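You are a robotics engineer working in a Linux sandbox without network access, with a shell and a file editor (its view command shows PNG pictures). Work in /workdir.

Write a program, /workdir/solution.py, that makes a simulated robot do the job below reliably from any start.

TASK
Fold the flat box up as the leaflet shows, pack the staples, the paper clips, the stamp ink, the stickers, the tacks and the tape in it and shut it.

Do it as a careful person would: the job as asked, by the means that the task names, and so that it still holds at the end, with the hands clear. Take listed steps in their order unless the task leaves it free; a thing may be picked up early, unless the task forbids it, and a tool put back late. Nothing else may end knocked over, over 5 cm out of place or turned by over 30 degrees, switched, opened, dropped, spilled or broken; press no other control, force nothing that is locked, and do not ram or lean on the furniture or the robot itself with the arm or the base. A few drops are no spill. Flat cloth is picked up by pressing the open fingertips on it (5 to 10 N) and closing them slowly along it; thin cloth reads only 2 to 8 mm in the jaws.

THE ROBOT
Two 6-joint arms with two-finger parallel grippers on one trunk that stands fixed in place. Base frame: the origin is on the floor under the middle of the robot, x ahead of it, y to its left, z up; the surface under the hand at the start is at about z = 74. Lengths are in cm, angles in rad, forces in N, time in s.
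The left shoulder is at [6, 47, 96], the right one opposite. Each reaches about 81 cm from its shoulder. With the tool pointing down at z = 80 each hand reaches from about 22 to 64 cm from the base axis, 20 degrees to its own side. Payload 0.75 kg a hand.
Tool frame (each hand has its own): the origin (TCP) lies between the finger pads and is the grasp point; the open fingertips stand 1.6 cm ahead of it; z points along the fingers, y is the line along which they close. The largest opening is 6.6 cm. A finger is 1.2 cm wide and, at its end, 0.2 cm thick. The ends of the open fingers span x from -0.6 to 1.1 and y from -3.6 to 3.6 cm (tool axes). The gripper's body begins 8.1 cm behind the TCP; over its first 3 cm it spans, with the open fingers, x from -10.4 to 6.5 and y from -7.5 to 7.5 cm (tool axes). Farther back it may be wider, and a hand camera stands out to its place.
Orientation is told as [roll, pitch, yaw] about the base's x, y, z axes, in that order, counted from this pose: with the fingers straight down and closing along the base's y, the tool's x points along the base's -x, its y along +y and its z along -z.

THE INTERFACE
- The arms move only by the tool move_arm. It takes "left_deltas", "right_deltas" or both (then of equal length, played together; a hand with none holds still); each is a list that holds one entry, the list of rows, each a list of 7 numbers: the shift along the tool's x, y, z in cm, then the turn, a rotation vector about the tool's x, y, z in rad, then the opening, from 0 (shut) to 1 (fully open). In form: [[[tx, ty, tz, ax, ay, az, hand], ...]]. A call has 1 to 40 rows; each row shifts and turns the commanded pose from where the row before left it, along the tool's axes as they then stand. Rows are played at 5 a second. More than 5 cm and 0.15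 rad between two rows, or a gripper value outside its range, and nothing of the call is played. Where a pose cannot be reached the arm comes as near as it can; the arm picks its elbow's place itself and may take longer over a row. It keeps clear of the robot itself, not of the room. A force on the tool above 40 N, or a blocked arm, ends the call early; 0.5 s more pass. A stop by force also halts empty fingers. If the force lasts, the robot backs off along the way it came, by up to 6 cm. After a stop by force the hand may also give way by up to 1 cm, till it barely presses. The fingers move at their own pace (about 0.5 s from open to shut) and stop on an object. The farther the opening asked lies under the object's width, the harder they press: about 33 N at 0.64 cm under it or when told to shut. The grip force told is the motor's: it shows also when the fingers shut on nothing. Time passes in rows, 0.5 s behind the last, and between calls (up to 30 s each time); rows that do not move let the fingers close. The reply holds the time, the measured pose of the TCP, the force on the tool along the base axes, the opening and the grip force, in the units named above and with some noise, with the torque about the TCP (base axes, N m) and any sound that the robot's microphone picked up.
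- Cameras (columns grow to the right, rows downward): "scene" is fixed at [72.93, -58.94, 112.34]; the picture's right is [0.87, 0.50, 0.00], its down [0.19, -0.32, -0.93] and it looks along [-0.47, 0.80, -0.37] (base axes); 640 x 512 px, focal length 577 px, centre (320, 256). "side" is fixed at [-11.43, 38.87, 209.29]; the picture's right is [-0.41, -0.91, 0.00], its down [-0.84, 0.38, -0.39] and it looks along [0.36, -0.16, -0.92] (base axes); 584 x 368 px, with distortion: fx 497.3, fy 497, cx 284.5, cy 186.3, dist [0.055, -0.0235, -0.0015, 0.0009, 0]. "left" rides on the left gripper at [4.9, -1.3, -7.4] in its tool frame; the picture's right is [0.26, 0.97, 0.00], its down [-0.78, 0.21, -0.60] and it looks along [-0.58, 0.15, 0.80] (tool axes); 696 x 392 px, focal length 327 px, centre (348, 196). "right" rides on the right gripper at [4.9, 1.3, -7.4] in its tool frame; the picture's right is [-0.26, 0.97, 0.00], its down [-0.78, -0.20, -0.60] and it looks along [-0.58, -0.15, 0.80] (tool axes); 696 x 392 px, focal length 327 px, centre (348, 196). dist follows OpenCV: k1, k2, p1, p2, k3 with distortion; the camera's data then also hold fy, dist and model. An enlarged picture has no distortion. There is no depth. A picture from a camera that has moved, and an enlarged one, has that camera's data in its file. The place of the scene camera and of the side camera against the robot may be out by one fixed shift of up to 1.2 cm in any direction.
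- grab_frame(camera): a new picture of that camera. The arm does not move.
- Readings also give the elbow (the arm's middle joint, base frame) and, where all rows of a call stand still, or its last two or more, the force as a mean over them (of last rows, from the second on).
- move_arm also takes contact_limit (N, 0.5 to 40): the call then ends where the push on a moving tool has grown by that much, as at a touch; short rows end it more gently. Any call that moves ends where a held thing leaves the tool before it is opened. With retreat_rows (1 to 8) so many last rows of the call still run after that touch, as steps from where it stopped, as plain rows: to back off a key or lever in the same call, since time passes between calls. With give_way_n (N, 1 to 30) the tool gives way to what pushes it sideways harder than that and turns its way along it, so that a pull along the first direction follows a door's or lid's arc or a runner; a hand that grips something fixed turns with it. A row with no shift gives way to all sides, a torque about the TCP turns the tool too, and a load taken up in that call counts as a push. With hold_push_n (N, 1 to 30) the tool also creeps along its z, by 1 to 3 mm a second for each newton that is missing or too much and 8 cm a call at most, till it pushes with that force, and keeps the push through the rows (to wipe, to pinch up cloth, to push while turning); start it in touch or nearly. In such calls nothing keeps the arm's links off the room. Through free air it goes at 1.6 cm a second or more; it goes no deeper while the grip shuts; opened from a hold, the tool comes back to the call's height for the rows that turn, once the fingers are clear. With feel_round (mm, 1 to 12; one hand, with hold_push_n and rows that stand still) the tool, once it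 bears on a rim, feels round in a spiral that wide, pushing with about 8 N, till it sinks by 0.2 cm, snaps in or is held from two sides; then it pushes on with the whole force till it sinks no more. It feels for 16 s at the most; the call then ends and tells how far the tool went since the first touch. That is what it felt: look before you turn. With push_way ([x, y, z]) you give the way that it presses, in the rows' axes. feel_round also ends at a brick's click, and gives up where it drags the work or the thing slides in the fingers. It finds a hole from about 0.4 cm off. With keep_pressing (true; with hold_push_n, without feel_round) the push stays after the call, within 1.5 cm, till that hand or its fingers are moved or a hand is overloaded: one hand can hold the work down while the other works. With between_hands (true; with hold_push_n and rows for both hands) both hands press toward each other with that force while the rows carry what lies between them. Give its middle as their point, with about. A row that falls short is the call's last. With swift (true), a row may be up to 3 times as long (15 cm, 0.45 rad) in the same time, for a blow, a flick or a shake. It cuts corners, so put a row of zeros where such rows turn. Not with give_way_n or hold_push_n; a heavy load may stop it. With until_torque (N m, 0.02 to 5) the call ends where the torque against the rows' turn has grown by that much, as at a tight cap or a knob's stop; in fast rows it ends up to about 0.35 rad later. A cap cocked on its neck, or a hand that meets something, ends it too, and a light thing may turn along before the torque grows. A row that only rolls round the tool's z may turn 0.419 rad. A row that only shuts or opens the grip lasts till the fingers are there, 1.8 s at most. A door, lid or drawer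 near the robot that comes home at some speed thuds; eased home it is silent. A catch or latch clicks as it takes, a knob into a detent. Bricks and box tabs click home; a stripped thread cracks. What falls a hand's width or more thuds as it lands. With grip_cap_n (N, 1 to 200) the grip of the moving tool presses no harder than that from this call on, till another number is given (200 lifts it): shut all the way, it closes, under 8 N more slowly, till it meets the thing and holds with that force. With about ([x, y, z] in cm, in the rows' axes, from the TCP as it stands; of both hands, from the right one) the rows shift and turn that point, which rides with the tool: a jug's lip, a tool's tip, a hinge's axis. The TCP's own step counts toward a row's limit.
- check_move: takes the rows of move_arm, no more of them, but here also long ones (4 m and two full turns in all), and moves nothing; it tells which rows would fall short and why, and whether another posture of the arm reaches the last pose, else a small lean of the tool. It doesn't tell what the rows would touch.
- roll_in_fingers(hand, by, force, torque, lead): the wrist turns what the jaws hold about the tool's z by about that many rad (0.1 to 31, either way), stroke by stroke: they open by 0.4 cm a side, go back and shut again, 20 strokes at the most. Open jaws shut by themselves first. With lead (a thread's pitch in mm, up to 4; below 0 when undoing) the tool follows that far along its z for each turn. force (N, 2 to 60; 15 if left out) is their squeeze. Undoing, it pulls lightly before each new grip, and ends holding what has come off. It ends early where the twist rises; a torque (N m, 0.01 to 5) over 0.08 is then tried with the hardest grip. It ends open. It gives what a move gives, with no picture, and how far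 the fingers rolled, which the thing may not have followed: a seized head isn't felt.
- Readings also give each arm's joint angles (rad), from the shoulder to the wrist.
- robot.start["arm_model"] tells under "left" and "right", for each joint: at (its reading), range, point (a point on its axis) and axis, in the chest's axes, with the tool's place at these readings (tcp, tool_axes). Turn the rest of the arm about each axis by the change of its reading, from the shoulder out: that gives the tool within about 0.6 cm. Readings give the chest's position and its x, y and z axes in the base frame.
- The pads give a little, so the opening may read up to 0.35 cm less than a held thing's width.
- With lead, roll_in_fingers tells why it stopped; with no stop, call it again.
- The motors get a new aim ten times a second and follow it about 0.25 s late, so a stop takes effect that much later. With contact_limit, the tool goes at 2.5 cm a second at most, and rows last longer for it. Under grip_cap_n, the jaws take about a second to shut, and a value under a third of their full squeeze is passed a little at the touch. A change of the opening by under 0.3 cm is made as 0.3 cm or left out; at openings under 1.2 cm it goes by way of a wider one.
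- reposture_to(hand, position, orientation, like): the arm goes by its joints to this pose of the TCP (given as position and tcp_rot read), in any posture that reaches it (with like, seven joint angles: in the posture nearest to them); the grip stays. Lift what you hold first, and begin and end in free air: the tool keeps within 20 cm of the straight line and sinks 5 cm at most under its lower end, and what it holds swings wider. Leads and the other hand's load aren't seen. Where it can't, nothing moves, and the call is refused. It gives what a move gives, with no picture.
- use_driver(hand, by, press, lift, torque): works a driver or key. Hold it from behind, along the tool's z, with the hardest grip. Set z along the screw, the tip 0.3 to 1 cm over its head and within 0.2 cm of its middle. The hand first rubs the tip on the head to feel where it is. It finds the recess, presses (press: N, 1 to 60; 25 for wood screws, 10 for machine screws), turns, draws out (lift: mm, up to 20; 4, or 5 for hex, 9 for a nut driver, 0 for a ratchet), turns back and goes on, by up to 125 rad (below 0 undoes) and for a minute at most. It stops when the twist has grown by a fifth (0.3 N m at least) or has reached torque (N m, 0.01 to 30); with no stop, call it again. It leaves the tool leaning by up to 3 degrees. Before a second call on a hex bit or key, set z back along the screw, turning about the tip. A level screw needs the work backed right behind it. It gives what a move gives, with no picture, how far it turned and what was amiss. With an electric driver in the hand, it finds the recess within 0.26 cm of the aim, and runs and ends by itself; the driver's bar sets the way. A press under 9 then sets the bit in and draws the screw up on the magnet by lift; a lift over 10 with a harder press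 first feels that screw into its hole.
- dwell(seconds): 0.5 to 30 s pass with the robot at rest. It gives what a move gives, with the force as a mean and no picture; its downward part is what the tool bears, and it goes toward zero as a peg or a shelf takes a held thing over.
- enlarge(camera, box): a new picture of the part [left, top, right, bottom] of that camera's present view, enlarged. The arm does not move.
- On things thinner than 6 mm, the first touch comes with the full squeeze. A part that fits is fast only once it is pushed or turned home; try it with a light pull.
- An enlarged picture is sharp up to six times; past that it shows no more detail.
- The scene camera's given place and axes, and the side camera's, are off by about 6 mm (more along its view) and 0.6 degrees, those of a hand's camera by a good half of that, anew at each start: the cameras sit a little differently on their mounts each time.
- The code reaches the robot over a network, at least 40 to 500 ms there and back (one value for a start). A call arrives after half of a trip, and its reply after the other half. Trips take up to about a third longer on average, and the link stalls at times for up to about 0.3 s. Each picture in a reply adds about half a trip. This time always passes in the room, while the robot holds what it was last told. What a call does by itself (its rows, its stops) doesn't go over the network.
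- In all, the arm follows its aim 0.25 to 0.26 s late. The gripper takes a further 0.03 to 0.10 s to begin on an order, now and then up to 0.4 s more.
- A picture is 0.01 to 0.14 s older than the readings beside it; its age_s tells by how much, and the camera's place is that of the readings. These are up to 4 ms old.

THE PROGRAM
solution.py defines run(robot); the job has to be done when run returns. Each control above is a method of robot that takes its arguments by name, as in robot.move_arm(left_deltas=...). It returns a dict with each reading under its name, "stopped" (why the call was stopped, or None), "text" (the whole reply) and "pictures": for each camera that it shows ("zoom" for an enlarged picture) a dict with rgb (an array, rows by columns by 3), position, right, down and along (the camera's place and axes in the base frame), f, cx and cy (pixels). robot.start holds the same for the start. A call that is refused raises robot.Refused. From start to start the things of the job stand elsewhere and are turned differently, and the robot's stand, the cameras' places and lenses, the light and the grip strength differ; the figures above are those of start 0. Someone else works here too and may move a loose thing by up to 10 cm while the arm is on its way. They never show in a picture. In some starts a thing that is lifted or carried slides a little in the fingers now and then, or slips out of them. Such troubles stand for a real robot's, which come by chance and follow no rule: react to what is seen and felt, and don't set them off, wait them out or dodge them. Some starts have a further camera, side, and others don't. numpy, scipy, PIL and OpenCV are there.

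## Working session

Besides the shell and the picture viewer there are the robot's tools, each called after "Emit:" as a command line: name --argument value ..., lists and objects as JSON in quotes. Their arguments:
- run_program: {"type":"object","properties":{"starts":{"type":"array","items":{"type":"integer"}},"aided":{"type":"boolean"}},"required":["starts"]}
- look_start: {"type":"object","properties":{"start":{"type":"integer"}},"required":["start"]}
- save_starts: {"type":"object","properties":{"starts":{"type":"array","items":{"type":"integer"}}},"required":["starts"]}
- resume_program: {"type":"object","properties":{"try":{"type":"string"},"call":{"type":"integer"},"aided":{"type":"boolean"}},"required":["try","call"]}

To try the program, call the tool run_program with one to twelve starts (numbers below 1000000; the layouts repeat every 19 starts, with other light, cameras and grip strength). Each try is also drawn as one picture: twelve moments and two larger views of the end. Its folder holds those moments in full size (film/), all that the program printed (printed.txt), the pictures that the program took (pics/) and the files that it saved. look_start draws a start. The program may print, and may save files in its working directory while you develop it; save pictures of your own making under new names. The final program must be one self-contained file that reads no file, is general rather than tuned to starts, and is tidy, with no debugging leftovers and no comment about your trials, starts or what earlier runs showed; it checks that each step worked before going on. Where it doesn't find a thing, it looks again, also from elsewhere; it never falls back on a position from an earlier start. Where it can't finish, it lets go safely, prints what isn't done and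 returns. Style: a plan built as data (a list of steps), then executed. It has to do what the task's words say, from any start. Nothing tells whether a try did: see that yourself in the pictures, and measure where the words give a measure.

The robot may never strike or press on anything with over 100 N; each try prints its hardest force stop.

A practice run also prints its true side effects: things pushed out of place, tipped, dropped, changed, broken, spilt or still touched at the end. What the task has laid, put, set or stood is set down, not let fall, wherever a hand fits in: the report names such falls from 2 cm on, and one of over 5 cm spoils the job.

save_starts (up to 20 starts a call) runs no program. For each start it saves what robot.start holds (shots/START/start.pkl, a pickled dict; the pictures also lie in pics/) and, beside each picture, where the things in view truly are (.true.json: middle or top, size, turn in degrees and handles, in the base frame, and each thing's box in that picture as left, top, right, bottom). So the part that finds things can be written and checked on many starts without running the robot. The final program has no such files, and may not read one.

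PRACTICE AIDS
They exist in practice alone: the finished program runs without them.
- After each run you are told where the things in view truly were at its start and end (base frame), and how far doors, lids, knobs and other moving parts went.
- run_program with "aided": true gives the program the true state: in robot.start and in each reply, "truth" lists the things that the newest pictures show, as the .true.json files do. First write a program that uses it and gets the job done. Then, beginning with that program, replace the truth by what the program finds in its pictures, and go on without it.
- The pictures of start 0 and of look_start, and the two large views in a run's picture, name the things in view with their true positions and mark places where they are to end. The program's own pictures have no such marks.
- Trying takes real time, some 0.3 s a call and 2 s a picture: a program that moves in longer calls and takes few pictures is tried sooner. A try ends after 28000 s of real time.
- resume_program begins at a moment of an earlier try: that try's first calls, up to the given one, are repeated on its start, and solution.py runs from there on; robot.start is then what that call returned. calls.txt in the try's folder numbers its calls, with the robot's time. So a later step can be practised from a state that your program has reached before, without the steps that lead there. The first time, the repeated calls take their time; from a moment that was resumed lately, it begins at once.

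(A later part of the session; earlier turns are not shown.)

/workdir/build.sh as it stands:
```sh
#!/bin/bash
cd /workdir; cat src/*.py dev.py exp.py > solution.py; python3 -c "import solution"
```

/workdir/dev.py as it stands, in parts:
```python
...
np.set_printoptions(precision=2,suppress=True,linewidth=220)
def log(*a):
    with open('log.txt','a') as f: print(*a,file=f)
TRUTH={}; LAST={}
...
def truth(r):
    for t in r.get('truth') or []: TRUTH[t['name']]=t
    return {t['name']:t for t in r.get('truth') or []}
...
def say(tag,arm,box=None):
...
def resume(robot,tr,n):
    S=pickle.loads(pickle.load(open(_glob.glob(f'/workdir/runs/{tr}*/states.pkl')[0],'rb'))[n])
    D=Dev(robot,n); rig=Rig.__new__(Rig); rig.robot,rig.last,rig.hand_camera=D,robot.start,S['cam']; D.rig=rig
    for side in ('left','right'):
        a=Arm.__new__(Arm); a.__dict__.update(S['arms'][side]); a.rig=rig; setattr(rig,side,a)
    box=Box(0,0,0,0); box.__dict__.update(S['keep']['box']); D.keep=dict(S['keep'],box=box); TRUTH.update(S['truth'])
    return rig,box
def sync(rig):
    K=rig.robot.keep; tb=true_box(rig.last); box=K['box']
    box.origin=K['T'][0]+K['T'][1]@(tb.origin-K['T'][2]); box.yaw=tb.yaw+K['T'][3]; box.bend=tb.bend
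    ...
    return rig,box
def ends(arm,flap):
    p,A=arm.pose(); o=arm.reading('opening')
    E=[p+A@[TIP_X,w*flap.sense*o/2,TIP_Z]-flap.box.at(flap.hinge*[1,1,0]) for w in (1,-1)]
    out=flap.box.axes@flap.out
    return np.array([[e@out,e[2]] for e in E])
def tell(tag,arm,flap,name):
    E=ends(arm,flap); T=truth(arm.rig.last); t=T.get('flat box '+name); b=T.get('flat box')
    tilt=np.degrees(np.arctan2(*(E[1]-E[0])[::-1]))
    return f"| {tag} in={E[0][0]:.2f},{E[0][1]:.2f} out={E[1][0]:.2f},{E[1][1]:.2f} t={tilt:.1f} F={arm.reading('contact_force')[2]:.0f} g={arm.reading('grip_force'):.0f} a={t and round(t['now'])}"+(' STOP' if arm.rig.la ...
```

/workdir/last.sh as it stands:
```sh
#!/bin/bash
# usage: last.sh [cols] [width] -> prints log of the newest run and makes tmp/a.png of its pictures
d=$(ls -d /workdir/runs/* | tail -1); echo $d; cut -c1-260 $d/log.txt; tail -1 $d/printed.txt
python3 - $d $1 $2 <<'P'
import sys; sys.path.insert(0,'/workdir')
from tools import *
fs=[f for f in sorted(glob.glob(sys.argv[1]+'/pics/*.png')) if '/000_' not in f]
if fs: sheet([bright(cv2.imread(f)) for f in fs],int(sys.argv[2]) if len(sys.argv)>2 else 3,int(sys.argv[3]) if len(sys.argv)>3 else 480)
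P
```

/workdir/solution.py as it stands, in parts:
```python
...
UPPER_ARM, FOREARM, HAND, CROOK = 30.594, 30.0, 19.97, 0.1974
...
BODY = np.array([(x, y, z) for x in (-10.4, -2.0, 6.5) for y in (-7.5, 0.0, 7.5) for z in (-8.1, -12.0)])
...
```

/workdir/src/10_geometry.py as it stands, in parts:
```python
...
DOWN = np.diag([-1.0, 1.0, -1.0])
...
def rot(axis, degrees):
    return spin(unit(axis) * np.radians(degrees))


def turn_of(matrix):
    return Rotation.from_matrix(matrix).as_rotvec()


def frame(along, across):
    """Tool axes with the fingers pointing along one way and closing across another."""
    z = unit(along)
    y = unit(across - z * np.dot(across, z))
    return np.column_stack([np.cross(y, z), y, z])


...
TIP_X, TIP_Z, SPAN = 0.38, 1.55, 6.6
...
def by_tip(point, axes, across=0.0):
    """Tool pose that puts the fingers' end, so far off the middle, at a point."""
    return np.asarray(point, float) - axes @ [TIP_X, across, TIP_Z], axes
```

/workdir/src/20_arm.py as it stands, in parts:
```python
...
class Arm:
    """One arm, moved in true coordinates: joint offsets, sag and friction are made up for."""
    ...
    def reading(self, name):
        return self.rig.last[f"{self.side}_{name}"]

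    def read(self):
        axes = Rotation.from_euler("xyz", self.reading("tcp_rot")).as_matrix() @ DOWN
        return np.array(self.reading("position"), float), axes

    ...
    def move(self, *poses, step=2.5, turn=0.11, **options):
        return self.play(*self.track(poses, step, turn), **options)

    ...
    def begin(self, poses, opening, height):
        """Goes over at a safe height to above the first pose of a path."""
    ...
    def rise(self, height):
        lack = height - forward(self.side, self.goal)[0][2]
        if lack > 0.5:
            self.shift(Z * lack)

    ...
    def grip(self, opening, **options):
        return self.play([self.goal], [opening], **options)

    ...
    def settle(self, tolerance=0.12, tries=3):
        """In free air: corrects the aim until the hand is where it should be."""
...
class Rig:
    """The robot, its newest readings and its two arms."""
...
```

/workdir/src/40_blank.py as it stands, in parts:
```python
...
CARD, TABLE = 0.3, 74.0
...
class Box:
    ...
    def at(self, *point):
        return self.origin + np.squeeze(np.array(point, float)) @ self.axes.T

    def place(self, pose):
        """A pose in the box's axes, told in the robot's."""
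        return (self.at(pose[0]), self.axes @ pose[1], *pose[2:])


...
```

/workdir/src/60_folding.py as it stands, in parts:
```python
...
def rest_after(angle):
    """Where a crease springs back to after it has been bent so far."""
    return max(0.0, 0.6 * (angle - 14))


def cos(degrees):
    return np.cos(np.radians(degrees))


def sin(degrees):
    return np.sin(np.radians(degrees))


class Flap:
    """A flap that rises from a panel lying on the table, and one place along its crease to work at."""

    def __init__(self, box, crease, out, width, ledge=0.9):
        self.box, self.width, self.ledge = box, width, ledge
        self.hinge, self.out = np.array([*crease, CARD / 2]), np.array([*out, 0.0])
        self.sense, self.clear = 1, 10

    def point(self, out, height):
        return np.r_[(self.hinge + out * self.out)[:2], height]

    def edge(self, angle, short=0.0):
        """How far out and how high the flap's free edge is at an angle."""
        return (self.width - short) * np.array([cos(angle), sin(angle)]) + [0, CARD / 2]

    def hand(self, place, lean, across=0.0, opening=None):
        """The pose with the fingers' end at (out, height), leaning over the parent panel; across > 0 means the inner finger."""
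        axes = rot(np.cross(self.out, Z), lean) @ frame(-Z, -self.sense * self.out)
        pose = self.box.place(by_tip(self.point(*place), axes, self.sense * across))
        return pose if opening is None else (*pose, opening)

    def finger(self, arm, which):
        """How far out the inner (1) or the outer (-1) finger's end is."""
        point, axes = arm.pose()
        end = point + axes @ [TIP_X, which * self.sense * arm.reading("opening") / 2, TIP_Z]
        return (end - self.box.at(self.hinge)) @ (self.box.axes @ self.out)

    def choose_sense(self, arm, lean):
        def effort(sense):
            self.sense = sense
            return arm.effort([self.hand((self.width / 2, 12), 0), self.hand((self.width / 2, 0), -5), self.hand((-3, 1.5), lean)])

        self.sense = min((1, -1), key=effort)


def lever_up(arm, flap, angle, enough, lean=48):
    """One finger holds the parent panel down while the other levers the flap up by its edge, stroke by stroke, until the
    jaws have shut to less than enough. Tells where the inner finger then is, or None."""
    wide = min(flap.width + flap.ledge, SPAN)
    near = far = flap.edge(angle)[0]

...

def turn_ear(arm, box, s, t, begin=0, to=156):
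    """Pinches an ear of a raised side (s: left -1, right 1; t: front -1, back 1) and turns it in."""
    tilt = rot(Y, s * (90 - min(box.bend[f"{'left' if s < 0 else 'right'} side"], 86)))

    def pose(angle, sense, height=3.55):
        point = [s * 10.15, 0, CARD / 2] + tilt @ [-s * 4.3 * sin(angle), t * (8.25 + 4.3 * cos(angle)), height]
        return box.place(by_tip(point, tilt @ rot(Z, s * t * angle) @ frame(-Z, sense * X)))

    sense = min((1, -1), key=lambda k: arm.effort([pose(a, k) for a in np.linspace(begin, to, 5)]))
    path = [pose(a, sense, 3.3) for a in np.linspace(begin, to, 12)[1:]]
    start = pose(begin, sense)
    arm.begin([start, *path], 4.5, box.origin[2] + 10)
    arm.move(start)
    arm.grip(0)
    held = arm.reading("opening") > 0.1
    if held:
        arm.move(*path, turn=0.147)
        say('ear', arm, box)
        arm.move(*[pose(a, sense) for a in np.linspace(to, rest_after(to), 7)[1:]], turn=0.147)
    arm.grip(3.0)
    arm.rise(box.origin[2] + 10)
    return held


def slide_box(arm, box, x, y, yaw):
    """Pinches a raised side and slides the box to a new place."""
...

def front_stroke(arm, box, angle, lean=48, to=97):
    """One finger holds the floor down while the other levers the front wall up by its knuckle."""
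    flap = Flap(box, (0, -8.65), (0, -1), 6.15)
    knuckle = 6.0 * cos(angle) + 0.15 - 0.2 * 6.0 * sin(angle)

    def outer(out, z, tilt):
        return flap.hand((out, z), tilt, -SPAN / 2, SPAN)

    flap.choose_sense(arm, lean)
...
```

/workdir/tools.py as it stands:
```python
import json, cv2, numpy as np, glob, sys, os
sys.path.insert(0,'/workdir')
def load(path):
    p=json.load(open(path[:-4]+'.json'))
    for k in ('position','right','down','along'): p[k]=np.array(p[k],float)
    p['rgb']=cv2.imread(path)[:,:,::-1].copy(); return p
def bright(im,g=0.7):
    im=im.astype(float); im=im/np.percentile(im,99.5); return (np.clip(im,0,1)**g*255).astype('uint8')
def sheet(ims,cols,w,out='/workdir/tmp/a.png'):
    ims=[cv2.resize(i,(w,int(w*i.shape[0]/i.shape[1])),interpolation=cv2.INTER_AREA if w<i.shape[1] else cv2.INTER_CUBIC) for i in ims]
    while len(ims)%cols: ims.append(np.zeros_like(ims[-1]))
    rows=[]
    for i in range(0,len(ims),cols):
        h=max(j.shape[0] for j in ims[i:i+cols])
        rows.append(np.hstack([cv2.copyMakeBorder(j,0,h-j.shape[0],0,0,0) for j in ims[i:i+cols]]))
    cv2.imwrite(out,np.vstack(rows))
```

Emit:
run_program --starts '[5]' --aided true

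```text
start 5: the program crashed; ended at 196 s after 123 calls; force stops 0; side effects: none; picture: runs/044_start5/film.png
truly, at the start (base frame, cm): flat box middle [37.8, 17.2, 74.1], turned 6.0 degrees; staples middle [47.7, -12.1, 75.3], turned 173.0 degrees; flat box inside top [37.8, 17.3, 74.3], turned 6.0 degrees; paper clips middle [39.0, -10.6, 75.4], turned 166.0 degrees; stamp ink middle [46.4, -19.8, 75.7], turned 172.0 degrees; stickers middle [37.7, -18.3, 75.3], turned 168.0 degrees; tacks middle [45.1, -27.5, 75.4], turned 175.0 degrees; tape middle [36.4, -26.0, 75.3], turned 167.0 degrees; flat box wall top middle [39.4, 2.9, 74.1], turned to -0.0 degrees (shut 90.0, open 0.0); flat box front wall middle [39.0, 5.9, 74.1], turned to -0.0 degrees (shut 90.0, open 0.0); flat box inner wall middle [39.7, 0.0, 74.1], turned to -0.0 degrees (shut 90.0, open 0.0); flat box left front ear middle [26.3, 4.6, 74.1], turned to -0.0 degrees (shut 90.0, open 0.0); flat box left side middle [25.0, 15.8, 74.1], turned to -0.0 degrees (shut 90.0, open 0.0); flat box right front ear middle [51.7, 7.4, 74.1], turned to -0.0 degrees (shut 90.0, open 0.0); grey goods tray middle [42.0, -19.0, 74.6], turned 170.0 degrees; flat box right side middle [50.5, 18.6, 74.1], turned to 0.0 degrees (shut 90.0, open 0.0)
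truly, at the end (base frame, cm): flat box middle [35.7, 16.6, 74.2], turned 7.0 degrees; staples middle [47.7, -12.1, 75.3], turned 173.0 degrees; flat box inside top [35.7, 16.7, 74.3], turned 7.0 degrees; paper clips middle [39.0, -10.6, 75.4], turned 166.0 degrees; stamp ink middle [46.4, -19.8, 75.7], turned 172.0 degrees; stickers middle [37.7, -18.3, 75.3], turned 168.0 degrees; tacks middle [45.1, -27.5, 75.4], turned 175.0 degrees; tape middle [36.4, -26.0, 75.3], turned 167.0 degrees; flat box left lid wing middle [21.3, 37.4, 74.1], turned to -0.0 degrees (shut 90.0, open 0.0); flat box lid middle [33.1, 38.5, 74.1], turned to 0.0 degrees (shut 90.0, open 0.0); flat box lid flap middle [31.8, 48.8, 74.2], turned to 1.0 degrees (shut 90.0, open 0.0); flat box left back ear middle [21.7, 26.2, 74.2], turned to 0.0 degrees (shut 90.0, open 0.0); flat box back wall middle [34.4, 27.8, 74.2], turned to -0.0 degrees (shut 90.0, open 0.0); flat box right lid wing middle [44.7, 40.3, 74.3], turned to 3.8 degrees (shut 90.0, open 0.0); flat box left side middle [23.0, 15.0, 74.2], turned to -0.0 degrees (shut 90.0, open 0.0); flat box right back ear middle [47.1, 29.3, 74.3], turned to 0.1 degrees (shut 90.0, open 0.0)
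truly, parts that move: flat box wall top turns from 90 (shut) to 0 (open) degrees: -0 at the start, -0 to -0 on the way, 0 at the end; flat box front wall turns from 90 (shut) to 0 (open) degrees: -0 at the start, -0 to 0.2 on the way, 0.2 at the end; flat box inner wall turns from 90 (shut) to 0 (open) degrees: -0 at the start, -0 to -0 on the way, 0 at the end; flat box left front ear turns from 90 (shut) to 0 (open) degrees: -0 at the start, -0 to -0 on the way, -0 at the end; flat box left side turns from 90 (shut) to 0 (open) degrees: -0 at the start, -0 to -0 on the way, -0 at the end; flat box right front ear turns from 90 (shut) to 0 (open) degrees: -0 at the start, -0 to -0 on the way, 0 at the end; flat box right side turns from 90 (shut) to 0 (open) degrees: 0 at the start, 0 to 18.4 on the way, 3.2 at the end; flat box left back ear turns from 90 (shut) to 0 (open) degrees: 0 at the start, 0 to 0.1 on the way, 0 at the end
Traceback (most recent call last):
  File "solution.py", line 918, in run
    for k,(press,squeeze,level) in enumerate(((14,6,1),(14,9,1),(20,9,2))): trial(rig,box,name,flap,press,squeeze,level,k==0)
                                                                            ~~~~~^^^^^^^^^^^^^^^^^^^^^^^^^^^^^^^^^^^^^^^^^^^^
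  File "solution.py", line 897, in trial
    flap.choose_sense(arm,15); arm.begin([outer(W+0.8,1.0,-7)],wide,box.origin[2]+6)
                               ~~~~~~~~~^^^^^^^^^^^^^^^^^^^^^^^^^^^^^^^^^^^^^^^^^^^^
  File "solution.py", line 239, in begin
    self.rezero()
    ~~~~~~~~~~~^^
  File "solution.py", line 278, in rezero
    self.rig.last = self.rig.robot.reposture_to(hand=self.side, position=self.aim[0].tolist(), orientation=turned.tolist(),
                    ~~~~~~~~~~~~~~~~~~~~~~~~~~~^^^^^^^^^^^^^^^^^^^^^^^^^^^^^^^^^^^^^^^^^^^^^^^^^^^^^^^^^^^^^^^^^^^^^^^^^^^^
  File "solution.py", line 842, in g
    r=f(**a)
Refused: it found no way there; nothing moved
```

```bash
cd /workdir; ./last.sh 4 400 | cut -c1-230
```

```text
/workdir/runs/044_start5
0.47 [-1.7   0.12  0.09  3.53 -0.32 -1.99] [ 0.14 -0.14 -0.15] [-0.17 -0.03  0.04] [38.09 17.21 73.74] 6.5
0.47 [ 0.51 -0.09  0.03 -1.86 -0.58 -4.14] [-0.27 -0.7   0.53] [-0.27  0.14 -0.  ] [38.09 17.21 73.74] 6.5
true [37.8 17.2 74. ] 6.135198361962011
#30 == calibrated t=58 l tip=[-3.92 20.17 24.8 ] miss=[0.  0.  0.1] F=[2 0 0] o=6.60/0 box=37.8,17.2,6,0 
left side N=14 S=6 l=1 t=68 | drag in=-0.25,4.32 out=6.30,3.51 t=-7.1 F=1 g=0 a=0| press in=-0.24,4.30 out=6.31,3.49 t=-7.0 F=2 g=0 a=0| tilt in=0.59,4.13 out=5.65,3.51 t=-7.0 F=1 g=0 a=0
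left side N=14 S=9 l=1 t=75 | drag in=-0.02,2.54 out=6.56,2.06 t=-4.1 F=-1 g=0 a=0| press in=0.03,2.53 out=6.61,2.06 t=-4.0 F=-1 g=0 a=0| tilt in=1.39,1.43 out=5.66,1.24 t=-2.5 F=0 g=0 a=0
left side N=20 S=9 l=2 t=82 | drag in=-0.95,2.36 out=5.60,1.51 t=-7.4 F=1 g=0 a=0| press in=-0.92,2.32 out=5.63,1.48 t=-7.4 F=0 g=0 a=0| tilt in=0.33,2.17 out=4.47,1.63 t=-7.4 F=1 g=0 a=0
inner wall the left hand cannot work at [40. -0. 77.]
right sid N=14 S=6 l=1 t=97 | drag in=-1.19,0.81 out=5.36,0.06 t=-6.6 F=2 g=1 a=0| press in=-1.33,0.40 out=5.27,0.25 t=-1.3 F=6 g=0 a=2| tilt in=-1.03,0.37 out=3.89,1.37 t=11.5 F=8 g=0 a=0
right sid N=14 S=9 l=1 t=107 | drag in=-1.27,0.81 out=5.27,0.01 t=-7.0 F=1 g=1 a=0| press in=-1.37,0.36 out=5.19,0.16 t=-1.8 F=6 g=1 a=1| tilt in=-1.36,0.32 out=4.72,1.55 t=11.4 F=6 g=6 a=16
right sid N=20 S=9 l=2 t=118 | drag in=-1.14,0.81 out=5.42,0.06 t=-6.5 F=3 g=0 a=0| press in=-1.28,0.37 out=5.32,0.34 t=-0.2 F=14 g=0 a=3| tilt in=-1.29,0.40 out=5.02,1.76 t=12.2 F=12 g=5 a=18
right lid N=14 S=6 l=1 t=130 | drag in=-1.27,0.80 out=4.54,0.16 t=-6.3 F=3 g=0 a=0| press in=-1.33,0.44 out=4.47,0.25 t=-1.9 F=9 g=0 a=0| tilt in=-1.24,0.43 out=2.89,1.28 t=11.5 F=12 g=1 a=0
right lid N=14 S=9 l=1 t=142 | drag in=-1.27,0.81 out=4.57,0.13 t=-6.6 F=2 g=1 a=0| press in=-1.38,0.41 out=4.42,0.21 t=-1.9 F=6 g=0 a=0| tilt in=-0.91,0.48 out=2.56,1.16 t=11.2 F=6 g=0 a=0
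right lid N=20 S=9 l=2 t=153 | drag in=-1.52,0.83 out=4.29,0.14 t=-6.7 F=2 g=0 a=0| press in=-1.70,0.39 out=4.14,0.30 t=-1.0 F=10 g=0 a=2| tilt in=-1.85,0.47 out=3.76,1.62 t=11.6 F=10 g=6 a=19
lid flap  N=14 S=6 l=1 t=169 | drag in=-0.70,0.93 out=5.19,0.21 t=-7.0 F=21 g=3 a=0| press in=-0.65,0.45 out=5.17,0.22 t=-2.2 F=20 g=0 a=0| tilt in=-0.51,0.53 out=3.47,1.34 t=11.5 F=5 g=0 a=0
lid flap  N=14 S=9 l=1 t=180 | drag in=-0.73,0.98 out=5.13,0.26 t=-6.9 F=16 g=3 a=0| press in=-0.74,0.48 out=5.03,0.27 t=-2.1 F=14 g=0 a=0| tilt in=-0.21,0.49 out=3.04,1.16 t=11.7 F=8 g=1 a=1
lid flap  N=20 S=9 l=2 t=191 | drag in=-0.58,0.92 out=5.27,0.22 t=-6.8 F=20 g=3 a=1| press in=-0.59,0.46 out=5.21,0.36 t=-1.0 F=21 g=0 a=1| tilt in=-0.45,0.48 out=3.61,1.29 t=11.3 F=22 g=1 a=1
Refused: it found no way there; nothing moved
```

```bash
cd /workdir; grep -l check_move runs/*/solution.py | head; for f in $(grep -l check_move runs/*/solution.py | head -3); do d=$(dirname $f); grep -n -B2 -A6 check_move $f | head -40; head -c 1500 $d/printed.txt; done; grep -h -o 'out of reach.\{0,200\}' runs/*/log.txt | sort | uniq -c | sort -rn | head -5; tail -12 runs/044_start5/calls.txt | cut -c1-250
```

```text
runs/003_start11/solution.py
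runs/007_start13/solution.py
56-    for i in range(3): b.go('left',[(b.cmd['left'][0]+[0,0.3,0],None,None)])
57-    r=robot.grab_frame(camera='left'); print(r['text'],r.keys())
58:    r=robot.check_move(left_deltas=[[[0,0,-5,0,0,0,1],[-60,0,0,0,0,0,1]]]); print(r)
59-    b.go('left',[(c+[0,0,5],B@R0,0)])
60-    r=b.go('left',[(c+[0,0,0],B@R0,0)],contact_limit=5,step=0.5); print(r['text'])
61-    for i in range(2): b.go('left',[(None,None,None)])
62-    b.go('left',[(b.cmd['left'][0]+[0,0,3],None,None)])
63-    b.go('left',[(c+[0,0,0],B@R0,0)],step=0.5)
64-    b.go('left',[(c+[0,0,-1],B@R0,0)],step=0.5)
 t=2.3 left p=[42.61 23.58 98.06] rpy=[-0.17 30.19 -2.69] F=[-2.5  1.5 -0.2] o=6.59 g=0.1 stop=None err [-0.09 -0.02 -0.04] 
       ([42.7, 23.6, 74.1], -3.0, 0) {'back wall': -0.0, 'front wall': -0.0, 'left side': 0.0, 'right side': 0.0, 'wall top': -0.0, 'left back ear': 0.0, 'right back ear': 0.0}
t: 2.3
left_position: [42.61, 23.58, 98.06]
left_tcp_rot: [-0.003, 0.527, -0.047]
left_contact_force: [-2.5, 1.5, -0.2]
left_torque: [0.0, 0.0, 0.02]
left_opening: 6.59
left_grip_force: 0.1
left_joint angles: [0.471, 0.627, 0.0, 0.995, 0.234, 1.997, 0.469]
left_elbow: [26.01, 36.78, 116.79]
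right_position: [36.74, -19.93, 99.65]
right_tcp_rot: [-0.014, 0.012, 0.005]
right_contact_force: [0.3, 0.8, 0.5]
right_torque: [0.0, 0.0, 0.01]
right_opening: 6.59
right_grip_force: 0.1
right_joint angles: [0.723, 0.195, 0.0, 1.531, -0.002, 1.433, 0.717]
right_elbow: [14.7, -39.27, 124.29]
left joints allow a turn about the tool's z of: [3.491, -2.443]
chest position: [0.01, -0.01, 96.0]
chest axes: [[1.0, 0.0, 0.0], [0.0, 1.0, 0.0], [0.0, 0.0, 1.0]]
dict_keys(['stopped', 'text', 't', 'left_position', 'left_tcp_rot', 'left_contact_force', 'left_torque', 'left_opening', 'left_grip_force', 'left_joint angles', 'left_elbow', 'right_position', 'right_tcp_rot', 'right_contact_force', 'right_torque', 'right_opening', 'right_grip_force', 'right_joint angles', 'right_elbow', "left joints allow a turn about the tool's z of", 'chest position', 'chest axes', 'truth', 'pictures']) dict_keys([]) 1.856936286-    p,Q=b.cmd[h]
87-    rows=b.rows(h,[(P,R,1)],step=50,turn=1.0)[0]
88:    r=b.robot.check_move(**{h+'_deltas':[rows]}); return r['text']
89-def run(robot):
90-    b=Bot(robot)
91-    b.go('left',[([36,20,92],R0,1)],tag=None)
92-    for yaw in (0,90):
93-      for tilt in (0,35):
94-        R=rot('y',-tilt)@rot('z',-yaw)@R0
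--
98-            way=[([x,20,100],R,1)]+[([x,20,z],R,1) for z in range(98,74,-2)]
99-            rows=b.rows('left',way,step=50,turn=1.0)[0]
100:            log(yaw,tilt,x,b.robot.check_move(left_deltas=[rows])['text'])
      3 out of reach, approached as far as the arm can: row 6 (row 6: the arm can't take that pose from this posture; short by 0.8 cm and 0.105 rad) >>stops so far: 1, the hardest at 42 N
      3 out of reach, approached as far as the arm can: row 1 (row 1: the arm would meet the robot's body; short by 3.4 cm and 0.035 rad)
      2 out of reach, approached as far as the arm can: row 1 (row 1: the arm would meet the robot's body; short by 1.0 cm and 0.105 rad)
      1 out of reach, approached as far as the arm can: row 6 (row 6: the arm can't take that pose from this posture; short by 0.8 cm and 0.105 rad)
      1 out of reach, approached as far as the arm can: row 6 (row 6: the arm can't take that pose from this posture; short by 0.7 cm and 0.105 rad)
111 178.8 s move_arm
112 180.0 s move_arm
113 181.5 s move_arm
114 182.6 s move_arm
115 183.6 s move_arm
116 184.6 s move_arm
117 186.4 s move_arm
118 187.9 s move_arm
119 189.5 s move_arm
120 190.7 s move_arm
121 191.8 s move_arm
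122 195.1 s move_arm
```

```bash
cd /workdir; cat > exp.py <<'E'
import re,json
def run(robot):
    rig=Rig(robot); L=rig.left
    p0,A0=L.read(); out=[]
    for y,z,yaw,(lx,ly) in product((2,16,30,47),(74.3,84),(0,90,-90),((0,0),(25,0),(-30,0),(0,45),(0,-45))):
        A=rot(Y,lx)@rot(X,ly)@rot(Z,yaw)@DOWN
        xs=np.arange(40,14,-0.75)
        poses=[(np.array([36,y,92.]),rot(Z,yaw/2)@DOWN)]+[by_tip((x,y,z),A) for x in xs]
        rows=[]; p,B=p0,A0
        for P,C in poses:
            rows.append([*map(float,B.T@(P-p)),*map(float,turn_of(B.T@C)),1.0]); p,B=P,C
        try: t=robot.check_move(left_deltas=[rows])['text']
        except robot.Refused as e: t='REFUSED '+str(e)
        out.append(dict(y=y,z=z,yaw=yaw,lx=lx,ly=ly,text=t))
    json.dump(out,open('probe.json','w')); log('done')
E
./build.sh
```

```text
(no output)
```

Emit:
run_program --starts '[7]' --aided true

```text
start 7: the program ran to its end; ended at 26 s after 120 calls; force stops 0; side effects: none; picture: runs/045_start7/film.png
truly, at the start (base frame, cm): flat box middle [26.5, 5.1, 74.1], turned 13.0 degrees; staples middle [35.6, -34.9, 75.3], turned 5.0 degrees; flat box inside top [26.5, 5.3, 74.3], turned 13.0 degrees; paper clips middle [44.4, -34.5, 75.4], turned -2.0 degrees; stamp ink middle [35.3, -27.1, 75.7], turned 4.0 degrees; stickers middle [44.1, -26.7, 75.3], turned 0.0 degrees; tacks middle [35.0, -19.3, 75.4], turned 7.0 degrees; tape middle [43.8, -18.9, 75.3], turned -1.0 degrees; flat box front wall middle [29.0, -5.9, 74.1], turned to -0.0 degrees (shut 90.0, open 0.0); flat box wall top middle [29.6, -8.8, 74.1], turned to -0.0 degrees (shut 90.0, open 0.0); flat box inner wall middle [30.3, -11.7, 74.1], turned to -0.0 degrees (shut 90.0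, open 0.0); flat box right front ear middle [41.5, -3.1, 74.1], turned to -0.0 degrees (shut 90.0, open 0.0); flat box right side middle [39.0, 7.9, 74.1], turned to 0.0 degrees (shut 90.0, open 0.0); flat box left front ear middle [16.5, -8.6, 74.1], turned to -0.0 degrees (shut 90.0, open 0.0); flat box left side middle [14.0, 2.3, 74.1], turned to 0.0 degrees (shut 90.0, open 0.0); flat box back wall middle [24.0, 16.2, 74.1], turned to -0.0 degrees (shut 90.0, open 0.0)
truly, at the end (base frame, cm): flat box middle [26.5, 5.1, 74.1], turned 13.0 degrees; staples middle [35.6, -34.9, 75.3], turned 5.0 degrees; flat box inside top [26.5, 5.3, 74.3], turned 13.0 degrees; paper clips middle [44.4, -34.5, 75.4], turned -2.0 degrees; stamp ink middle [35.3, -27.1, 75.7], turned 4.0 degrees; stickers middle [44.1, -26.7, 75.3], turned 0.0 degrees; tacks middle [35.0, -19.3, 75.4], turned 7.0 degrees; tape middle [43.8, -18.9, 75.3], turned -1.0 degrees; flat box front wall middle [29.0, -5.9, 74.1], turned to -0.0 degrees (shut 90.0, open 0.0); flat box wall top middle [29.6, -8.8, 74.1], turned to -0.0 degrees (shut 90.0, open 0.0); flat box inner wall middle [30.3, -11.7, 74.1], turned to -0.0 degrees (shut 90.0, open 0.0); flat box right front ear middle [41.5, -3.1, 74.1], turned to -0.0 degrees (shut 90.0, open 0.0); flat box right side middle [39.0, 7.9, 74.1], turned to 0.0 degrees (shut 90.0, open 0.0); flat box left front ear middle [16.5, -8.6, 74.1], turned to -0.0 degrees (shut 90.0, open 0.0); flat box left side middle [14.0, 2.3, 74.1], turned to 0.0 degrees (shut 90.0, open 0.0); flat box back wall middle [24.0, 16.2, 74.1], turned to -0.0 degrees (shut 90.0, open 0.0)
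truly, parts that move: flat box front wall turns from 90 (shut) to 0 (open) degrees: -0 at the start, -0 to -0 on the way, -0 at the end; flat box wall top turns from 90 (shut) to 0 (open) degrees: -0 at the start, -0 to -0 on the way, -0 at the end; flat box inner wall turns from 90 (shut) to 0 (open) degrees: -0 at the start, -0 to -0 on the way, -0 at the end; flat box right front ear turns from 90 (shut) to 0 (open) degrees: -0 at the start, -0 to -0 on the way, -0 at the end; flat box right side turns from 90 (shut) to 0 (open) degrees: 0 at the start, 0 to 0 on the way, 0 at the end; flat box left front ear turns from 90 (shut) to 0 (open) degrees: -0 at the start, -0 to -0 on the way, -0 at the end; flat box left side turns from 90 (shut) to 0 (open) degrees: 0 at the start, 0 to 0 on the way, 0 at the end; flat box back wall turns from 90 (shut) to 0 (open) degrees: -0 at the start, -0 to -0 on the way, -0 at the end
```

```bash
cd /workdir; python3 - <<'P'
import json,glob
o=json.load(open(sorted(glob.glob('/workdir/runs/*/probe.json'))[-1]))
for k in (0,1,31,62): print({a:b for a,b in o[k].items() if a!='text'},o[k]['text'][:700],'\n')
P
```

```text
{'y': 2, 'z': 74.3, 'yaw': 0, 'lx': 0, 'ly': 0} left hand would fall short: row 30, 31, 32, 33, 34, 35, 36 (row 30: the arm would meet the robot's body; short by 1.0 cm and 0.0 rad; no clear posture reaches the last pose from here) 

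{'y': 2, 'z': 74.3, 'yaw': 0, 'lx': 25, 'ly': 0} left hand would fall short: row 2, 3, 4, 5, 6, 7, 33, 34, 35, 36 (row 2: joint 2 at its end (1 is at the shoulder); short by 4.4 cm and 0.105 rad; no clear posture reaches the last pose from here) 

{'y': 16, 'z': 74.3, 'yaw': 0, 'lx': 25, 'ly': 0} left hand would fall short: row 33, 34, 35, 36 (row 33: the arm would meet the robot's body; short by 0.7 cm and 0.0 rad; no clear posture reaches the last pose from here) 

{'y': 30, 'z': 74.3, 'yaw': 0, 'lx': -30, 'ly': 0} left hand would fall short: row 19, 20, 21, 22, 23, 24, 25, 26, 27, 28, 29, 30, 31, 32, 33, 34, 35, 36 (row 19: the arm would meet the robot's body; short by 0.5 cm and 0.0 rad; no clear posture reaches the last pose from here) 
```

```bash
cd /workdir; cat > tmp/bench.py <<'P'
import json,glob,re,sys
sys.path.insert(0,'/workdir')
from solution import *
o=json.load(open(sorted(glob.glob('/workdir/runs/045*/probe.json'))[-1]))
xs=np.arange(40,14,-0.75); R={}
for e in o:
    m=re.search(r'short: row ([\d, ]+)',e['text']); rows=[int(k) for k in m.group(1).split(',')] if m else []
    k=37
    while k-1 in rows: k-=1
    x=xs[k-2] if 2<=k<=36 else (40 if k<2 else 13)
    R.setdefault((e['z'],e['yaw'],e['lx'],e['ly']),[]).append(x)
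if __name__=='__main__':
  for k,v in R.items():
    A=rot(Y,k[2])@rot(X,k[3])@rot(Z,k[1])@DOWN
    p,_=by_tip((v[1],16,k[0]),A); B=p+BODY@A.T; w=p-HAND*A[:,2]
    print(k,np.array(v),'body minx %.1f at z %.0f'%(B[:,0].min(),B[B[:,0].argmin(),2]),'wrist',np.round(w[[0,2]],1))
P
python3 tmp/bench.py
```

```text
(74.3, 0, 0, 0) [19.   22.   22.   22.75] body minx 15.9 at z 84 wrist [22.4 95.8]
(74.3, 0, 25, 0) [16.75 16.75 16.75 17.5 ] body minx 15.3 at z 86 wrist [26.2 93.6]
(74.3, 0, -30, 0) [27.25 27.25 27.25 27.25] body minx 15.2 at z 83 wrist [16.8 93.1]
(74.3, 0, 0, 45) [40.   22.75 22.75 22.75] body minx 16.6 at z 76 wrist [23.1 89.5]
(74.3, 0, 0, -45) [22.75 22.75 22.75 22.75] body minx 16.6 at z 86 wrist [23.1 89.5]
(74.3, 90, 0, 0) [22.75 22.75 24.25 24.25] body minx 15.2 at z 84 wrist [22.8 95.8]
(74.3, 90, 25, 0) [19.75 19.75 19.75 19.75] body minx 17.0 at z 86 wrist [28.8 93.8]
(74.3, 90, -30, 0) [40.   40.   40.   28.75] body minx 26.7 at z 82 wrist [29.2 92.9]
(74.3, 90, 0, 45) [40.   24.25 24.25 24.25] body minx 16.8 at z 89 wrist [24.2 89.8]
(74.3, 90, 0, -45) [24.25 24.25 24.25 24.25] body minx 16.8 at z 74 wrist [24.2 89.2]
(74.3, -90, 0, 0) [22.75 22.75 24.25 24.25] body minx 15.2 at z 84 wrist [22.8 95.8]
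(74.3, -90, 25, 0) [19.75 19.75 19.75 19.75] body minx 17.0 at z 86 wrist [28.8 93.8]
(74.3, -90, -30, 0) [28.75 28.75 28.75 40.  ] body minx 15.5 at z 82 wrist [18.  92.9]
(74.3, -90, 0, 45) [40.   24.25 24.25 24.25] body minx 16.8 at z 74 wrist [24.2 89.2]
(74.3, -90, 0, -45) [24.25 24.25 25.75 24.25] body minx 16.8 at z 89 wrist [24.2 89.8]
(84, 0, 0, 0) [13.  13.  13.  17.5] body minx 6.9 at z 94 wrist [ 13.4 105.5]
(84, 0, 25, 0) [13.   13.   13.   16.75] body minx 11.5 at z 95 wrist [ 22.4 103.3]
(84, 0, -30, 0) [13. 13. 13. 25.] body minx 0.9 at z 93 wrist [  2.6 102.8]
(84, 0, 0, 45) [40.   18.25 18.25 18.25] body minx 12.1 at z 86 wrist [18.6 99.2]
(84, 0, 0, -45) [17.5  18.25 18.25 19.  ] body minx 12.1 at z 96 wrist [18.6 99.2]
(84, 90, 0, 0) [13.   13.   13.   21.25] body minx 5.5 at z 94 wrist [ 13.  105.5]
(84, 90, 25, 0) [13. 13. 13. 19.] body minx 10.3 at z 96 wrist [ 22.1 103.5]
(84, 90, -30, 0) [34.75 37.   34.   27.25] body minx 23.7 at z 92 wrist [ 26.2 102.6]
(84, 90, 0, 45) [40.   13.   13.   21.25] body minx 5.5 at z 86 wrist [13.  99.5]
(84, 90, 0, -45) [13. 13. 19. 22.] body minx 5.5 at z 95 wrist [13.  98.9]
(84, -90, 0, 0) [13.   13.   13.   21.25] body minx 5.5 at z 94 wrist [ 13.  105.5]
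(84, -90, 25, 0) [13. 13. 13. 19.] body minx 10.3 at z 96 wrist [ 22.1 103.5]
(84, -90, -30, 0) [20.5  20.5  21.25 27.25] body minx 7.2 at z 92 wrist [  9.7 102.6]
(84, -90, 0, 45) [40.   13.   13.   21.25] body minx 5.5 at z 95 wrist [13.  98.9]
(84, -90, 0, -45) [13.  13.  17.5 22. ] body minx 5.5 at z 86 wrist [13.  99.5]
```

```bash
cd /workdir; python3 - <<'P'
s=open('src/60_folding.py').read()
i=s.index('class Flap'); j=s.index('def turn_ear'); k=s.index('def front_stroke')
new='''class Flap:
    """A flap that rises from a panel lying on the table, and one place along its crease to work at."""

    def __init__(self, box, crease, out, width):
        self.box, self.width = box, width
        self.hinge, self.out = np.array([*crease, 0.0]), np.array([*out, 0.0])
        self.sense = 1

    def edge(self, angle, short=0.0):
        """How far out and how high the flap's underside is at its free edge."""
        along, off = self.width - short, CARD / 2
        return np.array([along * cos(angle) + off * sin(angle), off + along * sin(angle) - off * cos(angle)])

    def hand(self, place, lean, across=0.0, opening=None):
        """The pose with the fingers' end at (out, height), leaning over the parent panel; across > 0 means the inner finger."""
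        axes = rot(np.cross(self.out, Z), lean) @ frame(-Z, -self.sense * self.out)
        pose = self.box.place(by_tip(self.hinge + place[0] * self.out + place[1] * Z, axes, self.sense * across))
        return pose if opening is None else (*pose, opening)

    def finger(self, arm, which):
        """How far out and how high the inner (1) or the outer (-1) finger's end is."""
        point, axes = arm.pose()
        end = point + axes @ [TIP_X, which * self.sense * arm.reading("opening") / 2, TIP_Z] - self.box.at(self.hinge)
        return np.array([end @ self.box.axes @ self.out, end[2]])

    def choose_sense(self, arm, lean):
        def effort(sense):
            self.sense = sense
            return arm.effort([self.hand((self.width / 2, 7), 0), self.hand((self.width / 2, 0), -5), self.hand((-1.5, 2), lean)])

        self.sense = min((1, -1), key=effort)

    def find_edge(self, arm, angle, doubt, wide):
        """Sets the outer finger on the table beyond the flap and draws it against the edge; tells where it ends up."""
        def outer(out, z):
            return self.hand((out, z), -6, -wide / 2, wide)

        reach, height = self.edge(angle)
        touch = reach - 0.2 * height + 0.1
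        arm.move(outer(reach + doubt + 0.2, height + 1), outer(reach + doubt + 0.1, 0.6), grip_cap_n=200)
        arm.settle()
        arm.push = (-Z * 7, -self.sense * wide / 2)
        arm.move(outer(reach + doubt + 0.1, 0), outer(touch - doubt, 0), step=0.4)
        return self.finger(arm, -1) + [0.1 * height, 0]


def lever(arm, flap, angle, doubt, lean=49):
    """One finger holds the parent panel down while the other levers the flap up by its edge; tells whether it held."""
    wide = min(flap.width + 1.4, SPAN)
    outer, floor = flap.find_edge(arm, angle, doubt, wide)
    pin = np.array([outer - wide, CARD + np.clip(floor, -0.3, 0.3)])
    arm.push = (-Z * 18, flap.sense * wide / 4)
    arm.move(flap.hand(pin, -2.5, wide / 2), turn=0.04)
    log(tell('press', arm, flap), end=' ')
    arm.grip(wide - 0.9, grip_cap_n=9)
    log(tell('shut', arm, flap), end=' ')
    gap = arm.reading("opening")
    pin[0] += (wide - gap) / 2
    arm.push = (-Z * 20, flap.sense * gap / 2)
    arm.move(*[flap.hand(pin, share * (lean + 2.5) - 2.5, gap / 2 - 0.3 * share, wide - 2.2) for share in np.linspace(0, 1, 9)[1:]], turn=0.147)
    log(tell('tilt', arm, flap))
    gap, pin[0] = arm.reading("opening"), flap.finger(arm, 1)[0]
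    held = arm.reading("grip_force") > 3 and gap > wide - 2.1
    arm.push = Arm.push
    eased = min(gap + 1.0, SPAN)
    arm.move(flap.hand(pin, lean, gap / 2, gap), flap.hand(pin + [0, 0.3], lean, eased / 2, eased), flap.hand(pin + [1.2, 2.5], lean / 2, wide / 2, wide),
             turn=0.147, grip_cap_n=200)
    flap.hinge += flap.out * (pin[0] + gap * cos(lean) - flap.edge(angle + lean)[0] - flap.edge(angle)[1] * -sin(lean))
    return held


def fold(arm, flap, angle, doubt, to):
    """One finger holds the parent panel down while the other folds a raised flap over and lets it come back; tells how far."""
    outer, floor = flap.find_edge(arm, angle, doubt, SPAN)
    reach, height = flap.edge(angle)
    flap.hinge += flap.out * (outer - reach + 0.1 * height - 0.1)
    pin = np.array([flap.finger(arm, -1)[0] + 0.1 * height - SPAN, CARD + np.clip(floor, -0.3, 0.3)])

    def between(a):
        edge, face = flap.edge(a) - pin, flap.edge(a, 1.6) - pin
        early = np.degrees(np.arctan2(edge[1], edge[0]) - np.arcsin(min(height * (1 - (a - angle) / 150) / np.linalg.norm(edge), 1)))
        lean = np.clip(np.degrees(np.arctan2(face[1], face[0])), 0, 50)
        lean = np.clip(early, 0, lean) if a < 115 else lean
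        across, up = np.array([cos(lean), sin(lean)]), np.array([-sin(lean), cos(lean)])
        points = np.array([flap.edge(a, short) - pin for short in np.linspace(0, flap.width, 40)])
        points = points[points @ up > -0.05]
        gap = min(np.max(points @ across - 0.1 * points @ up) - 0.1, SPAN)
        return flap.hand(pin, lean, gap / 2, gap), edge @ across

    arc = []
    for a in np.linspace(angle, to, int((to - angle) / 9) + 2)[1:]:
        pose, room = between(a)
        if room < 0.35:
            break
        arc.append(pose)
        reached = a
    arm.push = (-Z * 20, flap.sense * SPAN / 3)
    arm.move(flap.hand(pin, 0, SPAN / 2), turn=0.06)
    log(tell('press', arm, flap), end=' ')
    arm.push = (-Z * 22, flap.sense * 2.0)
    arm.move(*arc, turn=0.147, step=1.0)
    log(tell(f'over {reached:.0f}', arm, flap), end=' ')
    arm.push = (-Z * 12, flap.sense * 2.0)
    arm.move(*[between(a)[0] for a in np.linspace(reached, rest_after(reached) - 8, 6)[1:]], turn=0.147, step=1.0)
    log(tell('back', arm, flap))
    arm.push = Arm.push
    arm.move(flap.hand((flap.edge(rest_after(reached))[0] - 0.8, 3), 5, 0, SPAN), flap.hand((0, 7), 0), turn=0.147)
    return reached


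'''
open('tmp/old_folding.py','w').write(s)
open('src/60_folding.py','w').write(s[:i]+new+s[j:k])
s=open('dev.py').read()
i=s.index('def ends(')
s=s[:i]+'''def tell(tag,arm,flap):
    E=[flap.finger(arm,w) for w in (1,-1)]; T=truth(arm.rig.last); t=T.get('flat box '+flap.name); b=T.get('flat box')
    tilt=np.degrees(np.arctan2(*(E[1]-E[0])[::-1])); h=''
    if b:
        K=arm.rig.robot.keep; o=K['T'][0]+K['T'][1]@(np.r_[b['centre'][:2],74]-K['T'][2])
        h=f" h={(o+flap.box.axes@flap.hinge0-flap.box.at(flap.hinge))@flap.box.axes@flap.out:.1f}"
    return f"| {tag} in={E[0][0]:.1f},{E[0][1]:.2f} o={arm.reading('opening'):.2f} t={tilt:.0f} F={arm.reading('contact_force')[2]:.0f} g={arm.reading('grip_force'):.0f} a={t and round(t['now'])}{h}"+(' STOP' if arm.adrift else '')
FLAPS={'left side':((-10.15,0),(-1,0),5.35),'right side':((10.15,0),(1,0),5.35),'inner wall':((0,-14.65),(0,-1),5.15),'lid flap':((0,30.45),(0,1),4.5),'left lid wing':((-9.7,23),(-1,0),4.55),'right lid wing':((9.7,23),(1,0),4.55)}
def flap_of(box,name):
    f=Flap(box,*FLAPS[name]); f.name=name; f.hinge0=f.hinge.copy(); return f
def raise_flap(rig,box,name,to,strokes=2):
    L=rig.left; f=flap_of(box,name); f.choose_sense(L,49); a=0
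    L.begin([f.hand((f.width/2,2),0)],SPAN,box.origin[2]+8)
    for k in range(strokes):
        if not lever(L,f,a,0.6): log('FAILED'); break
        a=rest_after(a+49)
    else:
        while to and a<rest_after(to)-3: a=rest_after(fold(L,f,a,0.6,to))
    L.rise(box.origin[2]+8); say('== '+name,L,box); sync(rig)
'''
s=s.replace("def log(*a):\n    with open('log.txt','a') as f: print(*a,file=f)","def log(*a,**k):\n    with open('log.txt','a') as f: print(*a,file=f,**k)")
open('dev.py','w').write(s)
P
cat > exp.py <<'E'
def run(robot):
    rig,box=resume(robot,'043',29); L=rig.left
    raise_flap(rig,box,'left side',150)
    slide_box(L,box,38.5,26,0); say('== slide',L,box); sync(rig)
    raise_flap(rig,box,'right side',150)
E
./build.sh
```

```text
(no output)
```

Emit:
resume_program --try "043_start11" --call 29 --aided true

```text
start 11: the program crashed; ended at 75 s after 9 calls; force stops 0; side effects: none; picture: runs/046_start11/film.png
truly, at the start (base frame, cm): flat box middle [42.7, 23.6, 74.1], turned -3.0 degrees; staples middle [33.3, -20.1, 75.3], turned -22.0 degrees; flat box inside top [42.7, 23.8, 74.3], turned -3.0 degrees; paper clips middle [41.3, -23.9, 75.4], turned -29.0 degrees; stamp ink middle [36.6, -13.1, 75.7], turned -23.0 degrees; stickers middle [44.6, -16.8, 75.3], turned -27.0 degrees; tacks middle [39.9, -6.0, 75.4], turned -20.0 degrees; tape middle [47.9, -9.7, 75.3], turned -28.0 degrees; grey goods tray middle [40.6, -14.9, 74.6], turned -25.0 degrees; flat box left front ear middle [29.3, 13.0, 74.1], turned to -0.0 degrees (shut 90.0, open 0.0); flat box inner wall middle [41.8, 6.4, 74.1], turned to -0.0 degrees (shut 90.0, open 0.0); flat box wall top middle [41.9, 9.3, 74.1], turned to -0.0 degrees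 (shut 90.0, open 0.0); flat box front wall middle [42.1, 12.3, 74.1], turned to -0.0 degrees (shut 90.0, open 0.0); flat box left side middle [29.9, 24.3, 74.1], turned to 0.0 degrees (shut 90.0, open 0.0); flat box right front ear middle [54.9, 11.7, 74.1], turned to -0.0 degrees (shut 90.0, open 0.0); flat box left back ear middle [30.5, 35.5, 74.1], turned to 0.0 degrees (shut 90.0, open 0.0)
truly, at the end (base frame, cm): flat box middle [42.5, 23.5, 74.1], turned -3.0 degrees; staples middle [33.3, -20.1, 75.3], turned -22.0 degrees; flat box inside top [42.5, 23.7, 74.3], turned -3.0 degrees; paper clips middle [41.3, -23.9, 75.4], turned -29.0 degrees; stamp ink middle [36.6, -13.1, 75.7], turned -23.0 degrees; stickers middle [44.6, -16.8, 75.3], turned -27.0 degrees; tacks middle [39.9, -6.0, 75.4], turned -20.0 degrees; tape middle [47.9, -9.7, 75.3], turned -28.0 degrees; flat box left side middle [29.7, 24.2, 74.2], turned to 0.1 degrees (shut 90.0, open 0.0); flat box left front ear middle [29.1, 13.0, 74.2], turned to 0.0 degrees (shut 90.0, open 0.0); flat box left back ear middle [30.3, 35.5, 74.2], turned to 0.1 degrees (shut 90.0, open 0.0); flat box front wall middle [41.9, 12.2, 74.2], turned to 0.1 degrees (shut 90.0, open 0.0); flat box back wall middle [43.1, 34.8, 74.2], turned to 0.0 degrees (shut 90.0, open 0.0); flat box wall top middle [41.7, 9.2, 74.2], turned to -0.0 degrees (shut 90.0, open 0.0); flat box inner wall middle [41.5, 6.3, 74.2], turned to -0.0 degrees (shut 90.0, open 0.0); flat box left lid wing middle [32.0, 46.6, 74.2], turned to 0.1 degrees (shut 90.0, open 0.0)
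truly, parts that move: flat box left front ear turns from 90 (shut) to 0 (open) degrees: -0 at the start, -0 to -0 on the way, 0 at the end; flat box inner wall turns from 90 (shut) to 0 (open) degrees: -0 at the start, -0 to -0 on the way, -0 at the end; flat box wall top turns from 90 (shut) to 0 (open) degrees: -0 at the start, -0 to -0 on the way, -0 at the end; flat box front wall turns from 90 (shut) to 0 (open) degrees: -0 at the start, -0 to 0.1 on the way, 0.1 at the end; flat box left side turns from 90 (shut) to 0 (open) degrees: 0 at the start, 0 to 0.1 on the way, 0.1 at the end; flat box right front ear turns from 90 (shut) to 0 (open) degrees: -0 at the start, -0 to -0 on the way, -0 at the end; flat box left back ear turns from 90 (shut) to 0 (open) degrees: 0 at the start, 0 to 0.1 on the way, 0.1 at the end; flat box back wall turns from 90 (shut) to 0 (open) degrees: -0 at the start, -0 to 0.1 on the way, 0 at the end
Traceback (most recent call last):
  File "solution.py", line 820, in run
    slide_box(L,box,38.5,26,0); say('== slide',L,box); sync(rig)
    ~~~~~~~~~^^^^^^^^^^^^^^^^^
  File "solution.py", line 688, in slide_box
    way = min(((s, sense) for s in (1, -1) for sense in (1, -1) if box.bend["left side" if s < 0 else "right side"] > 60), key=lambda k: arm.effort([pose(0, *k), pose(1, *k)]))
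ValueError: min() iterable argument is empty
```

```bash
cd /workdir; ./last.sh 4 400 | cut -c1-260
```

```text
/workdir/runs/046_start11
| press in=-0.2,0.32 o=6.51 t=-3 F=20 g=0 a=0 h=0.0 | shut in=-0.0,0.34 o=5.77 t=-3 F=16 g=3 a=0 h=0.2 | tilt in=0.0,0.46 o=4.18 t=48 F=20 g=0 a=0 h=0.3
FAILED
#38 == left side t=75 l tip=[-14.45  -0.13   6.47] miss=[-0.1 -0.1 -0.1] F=[ 1  0 -2] o=6.59/0 box=42.5,23.5,-3,0 
ValueError: min() iterable argument is empty
```

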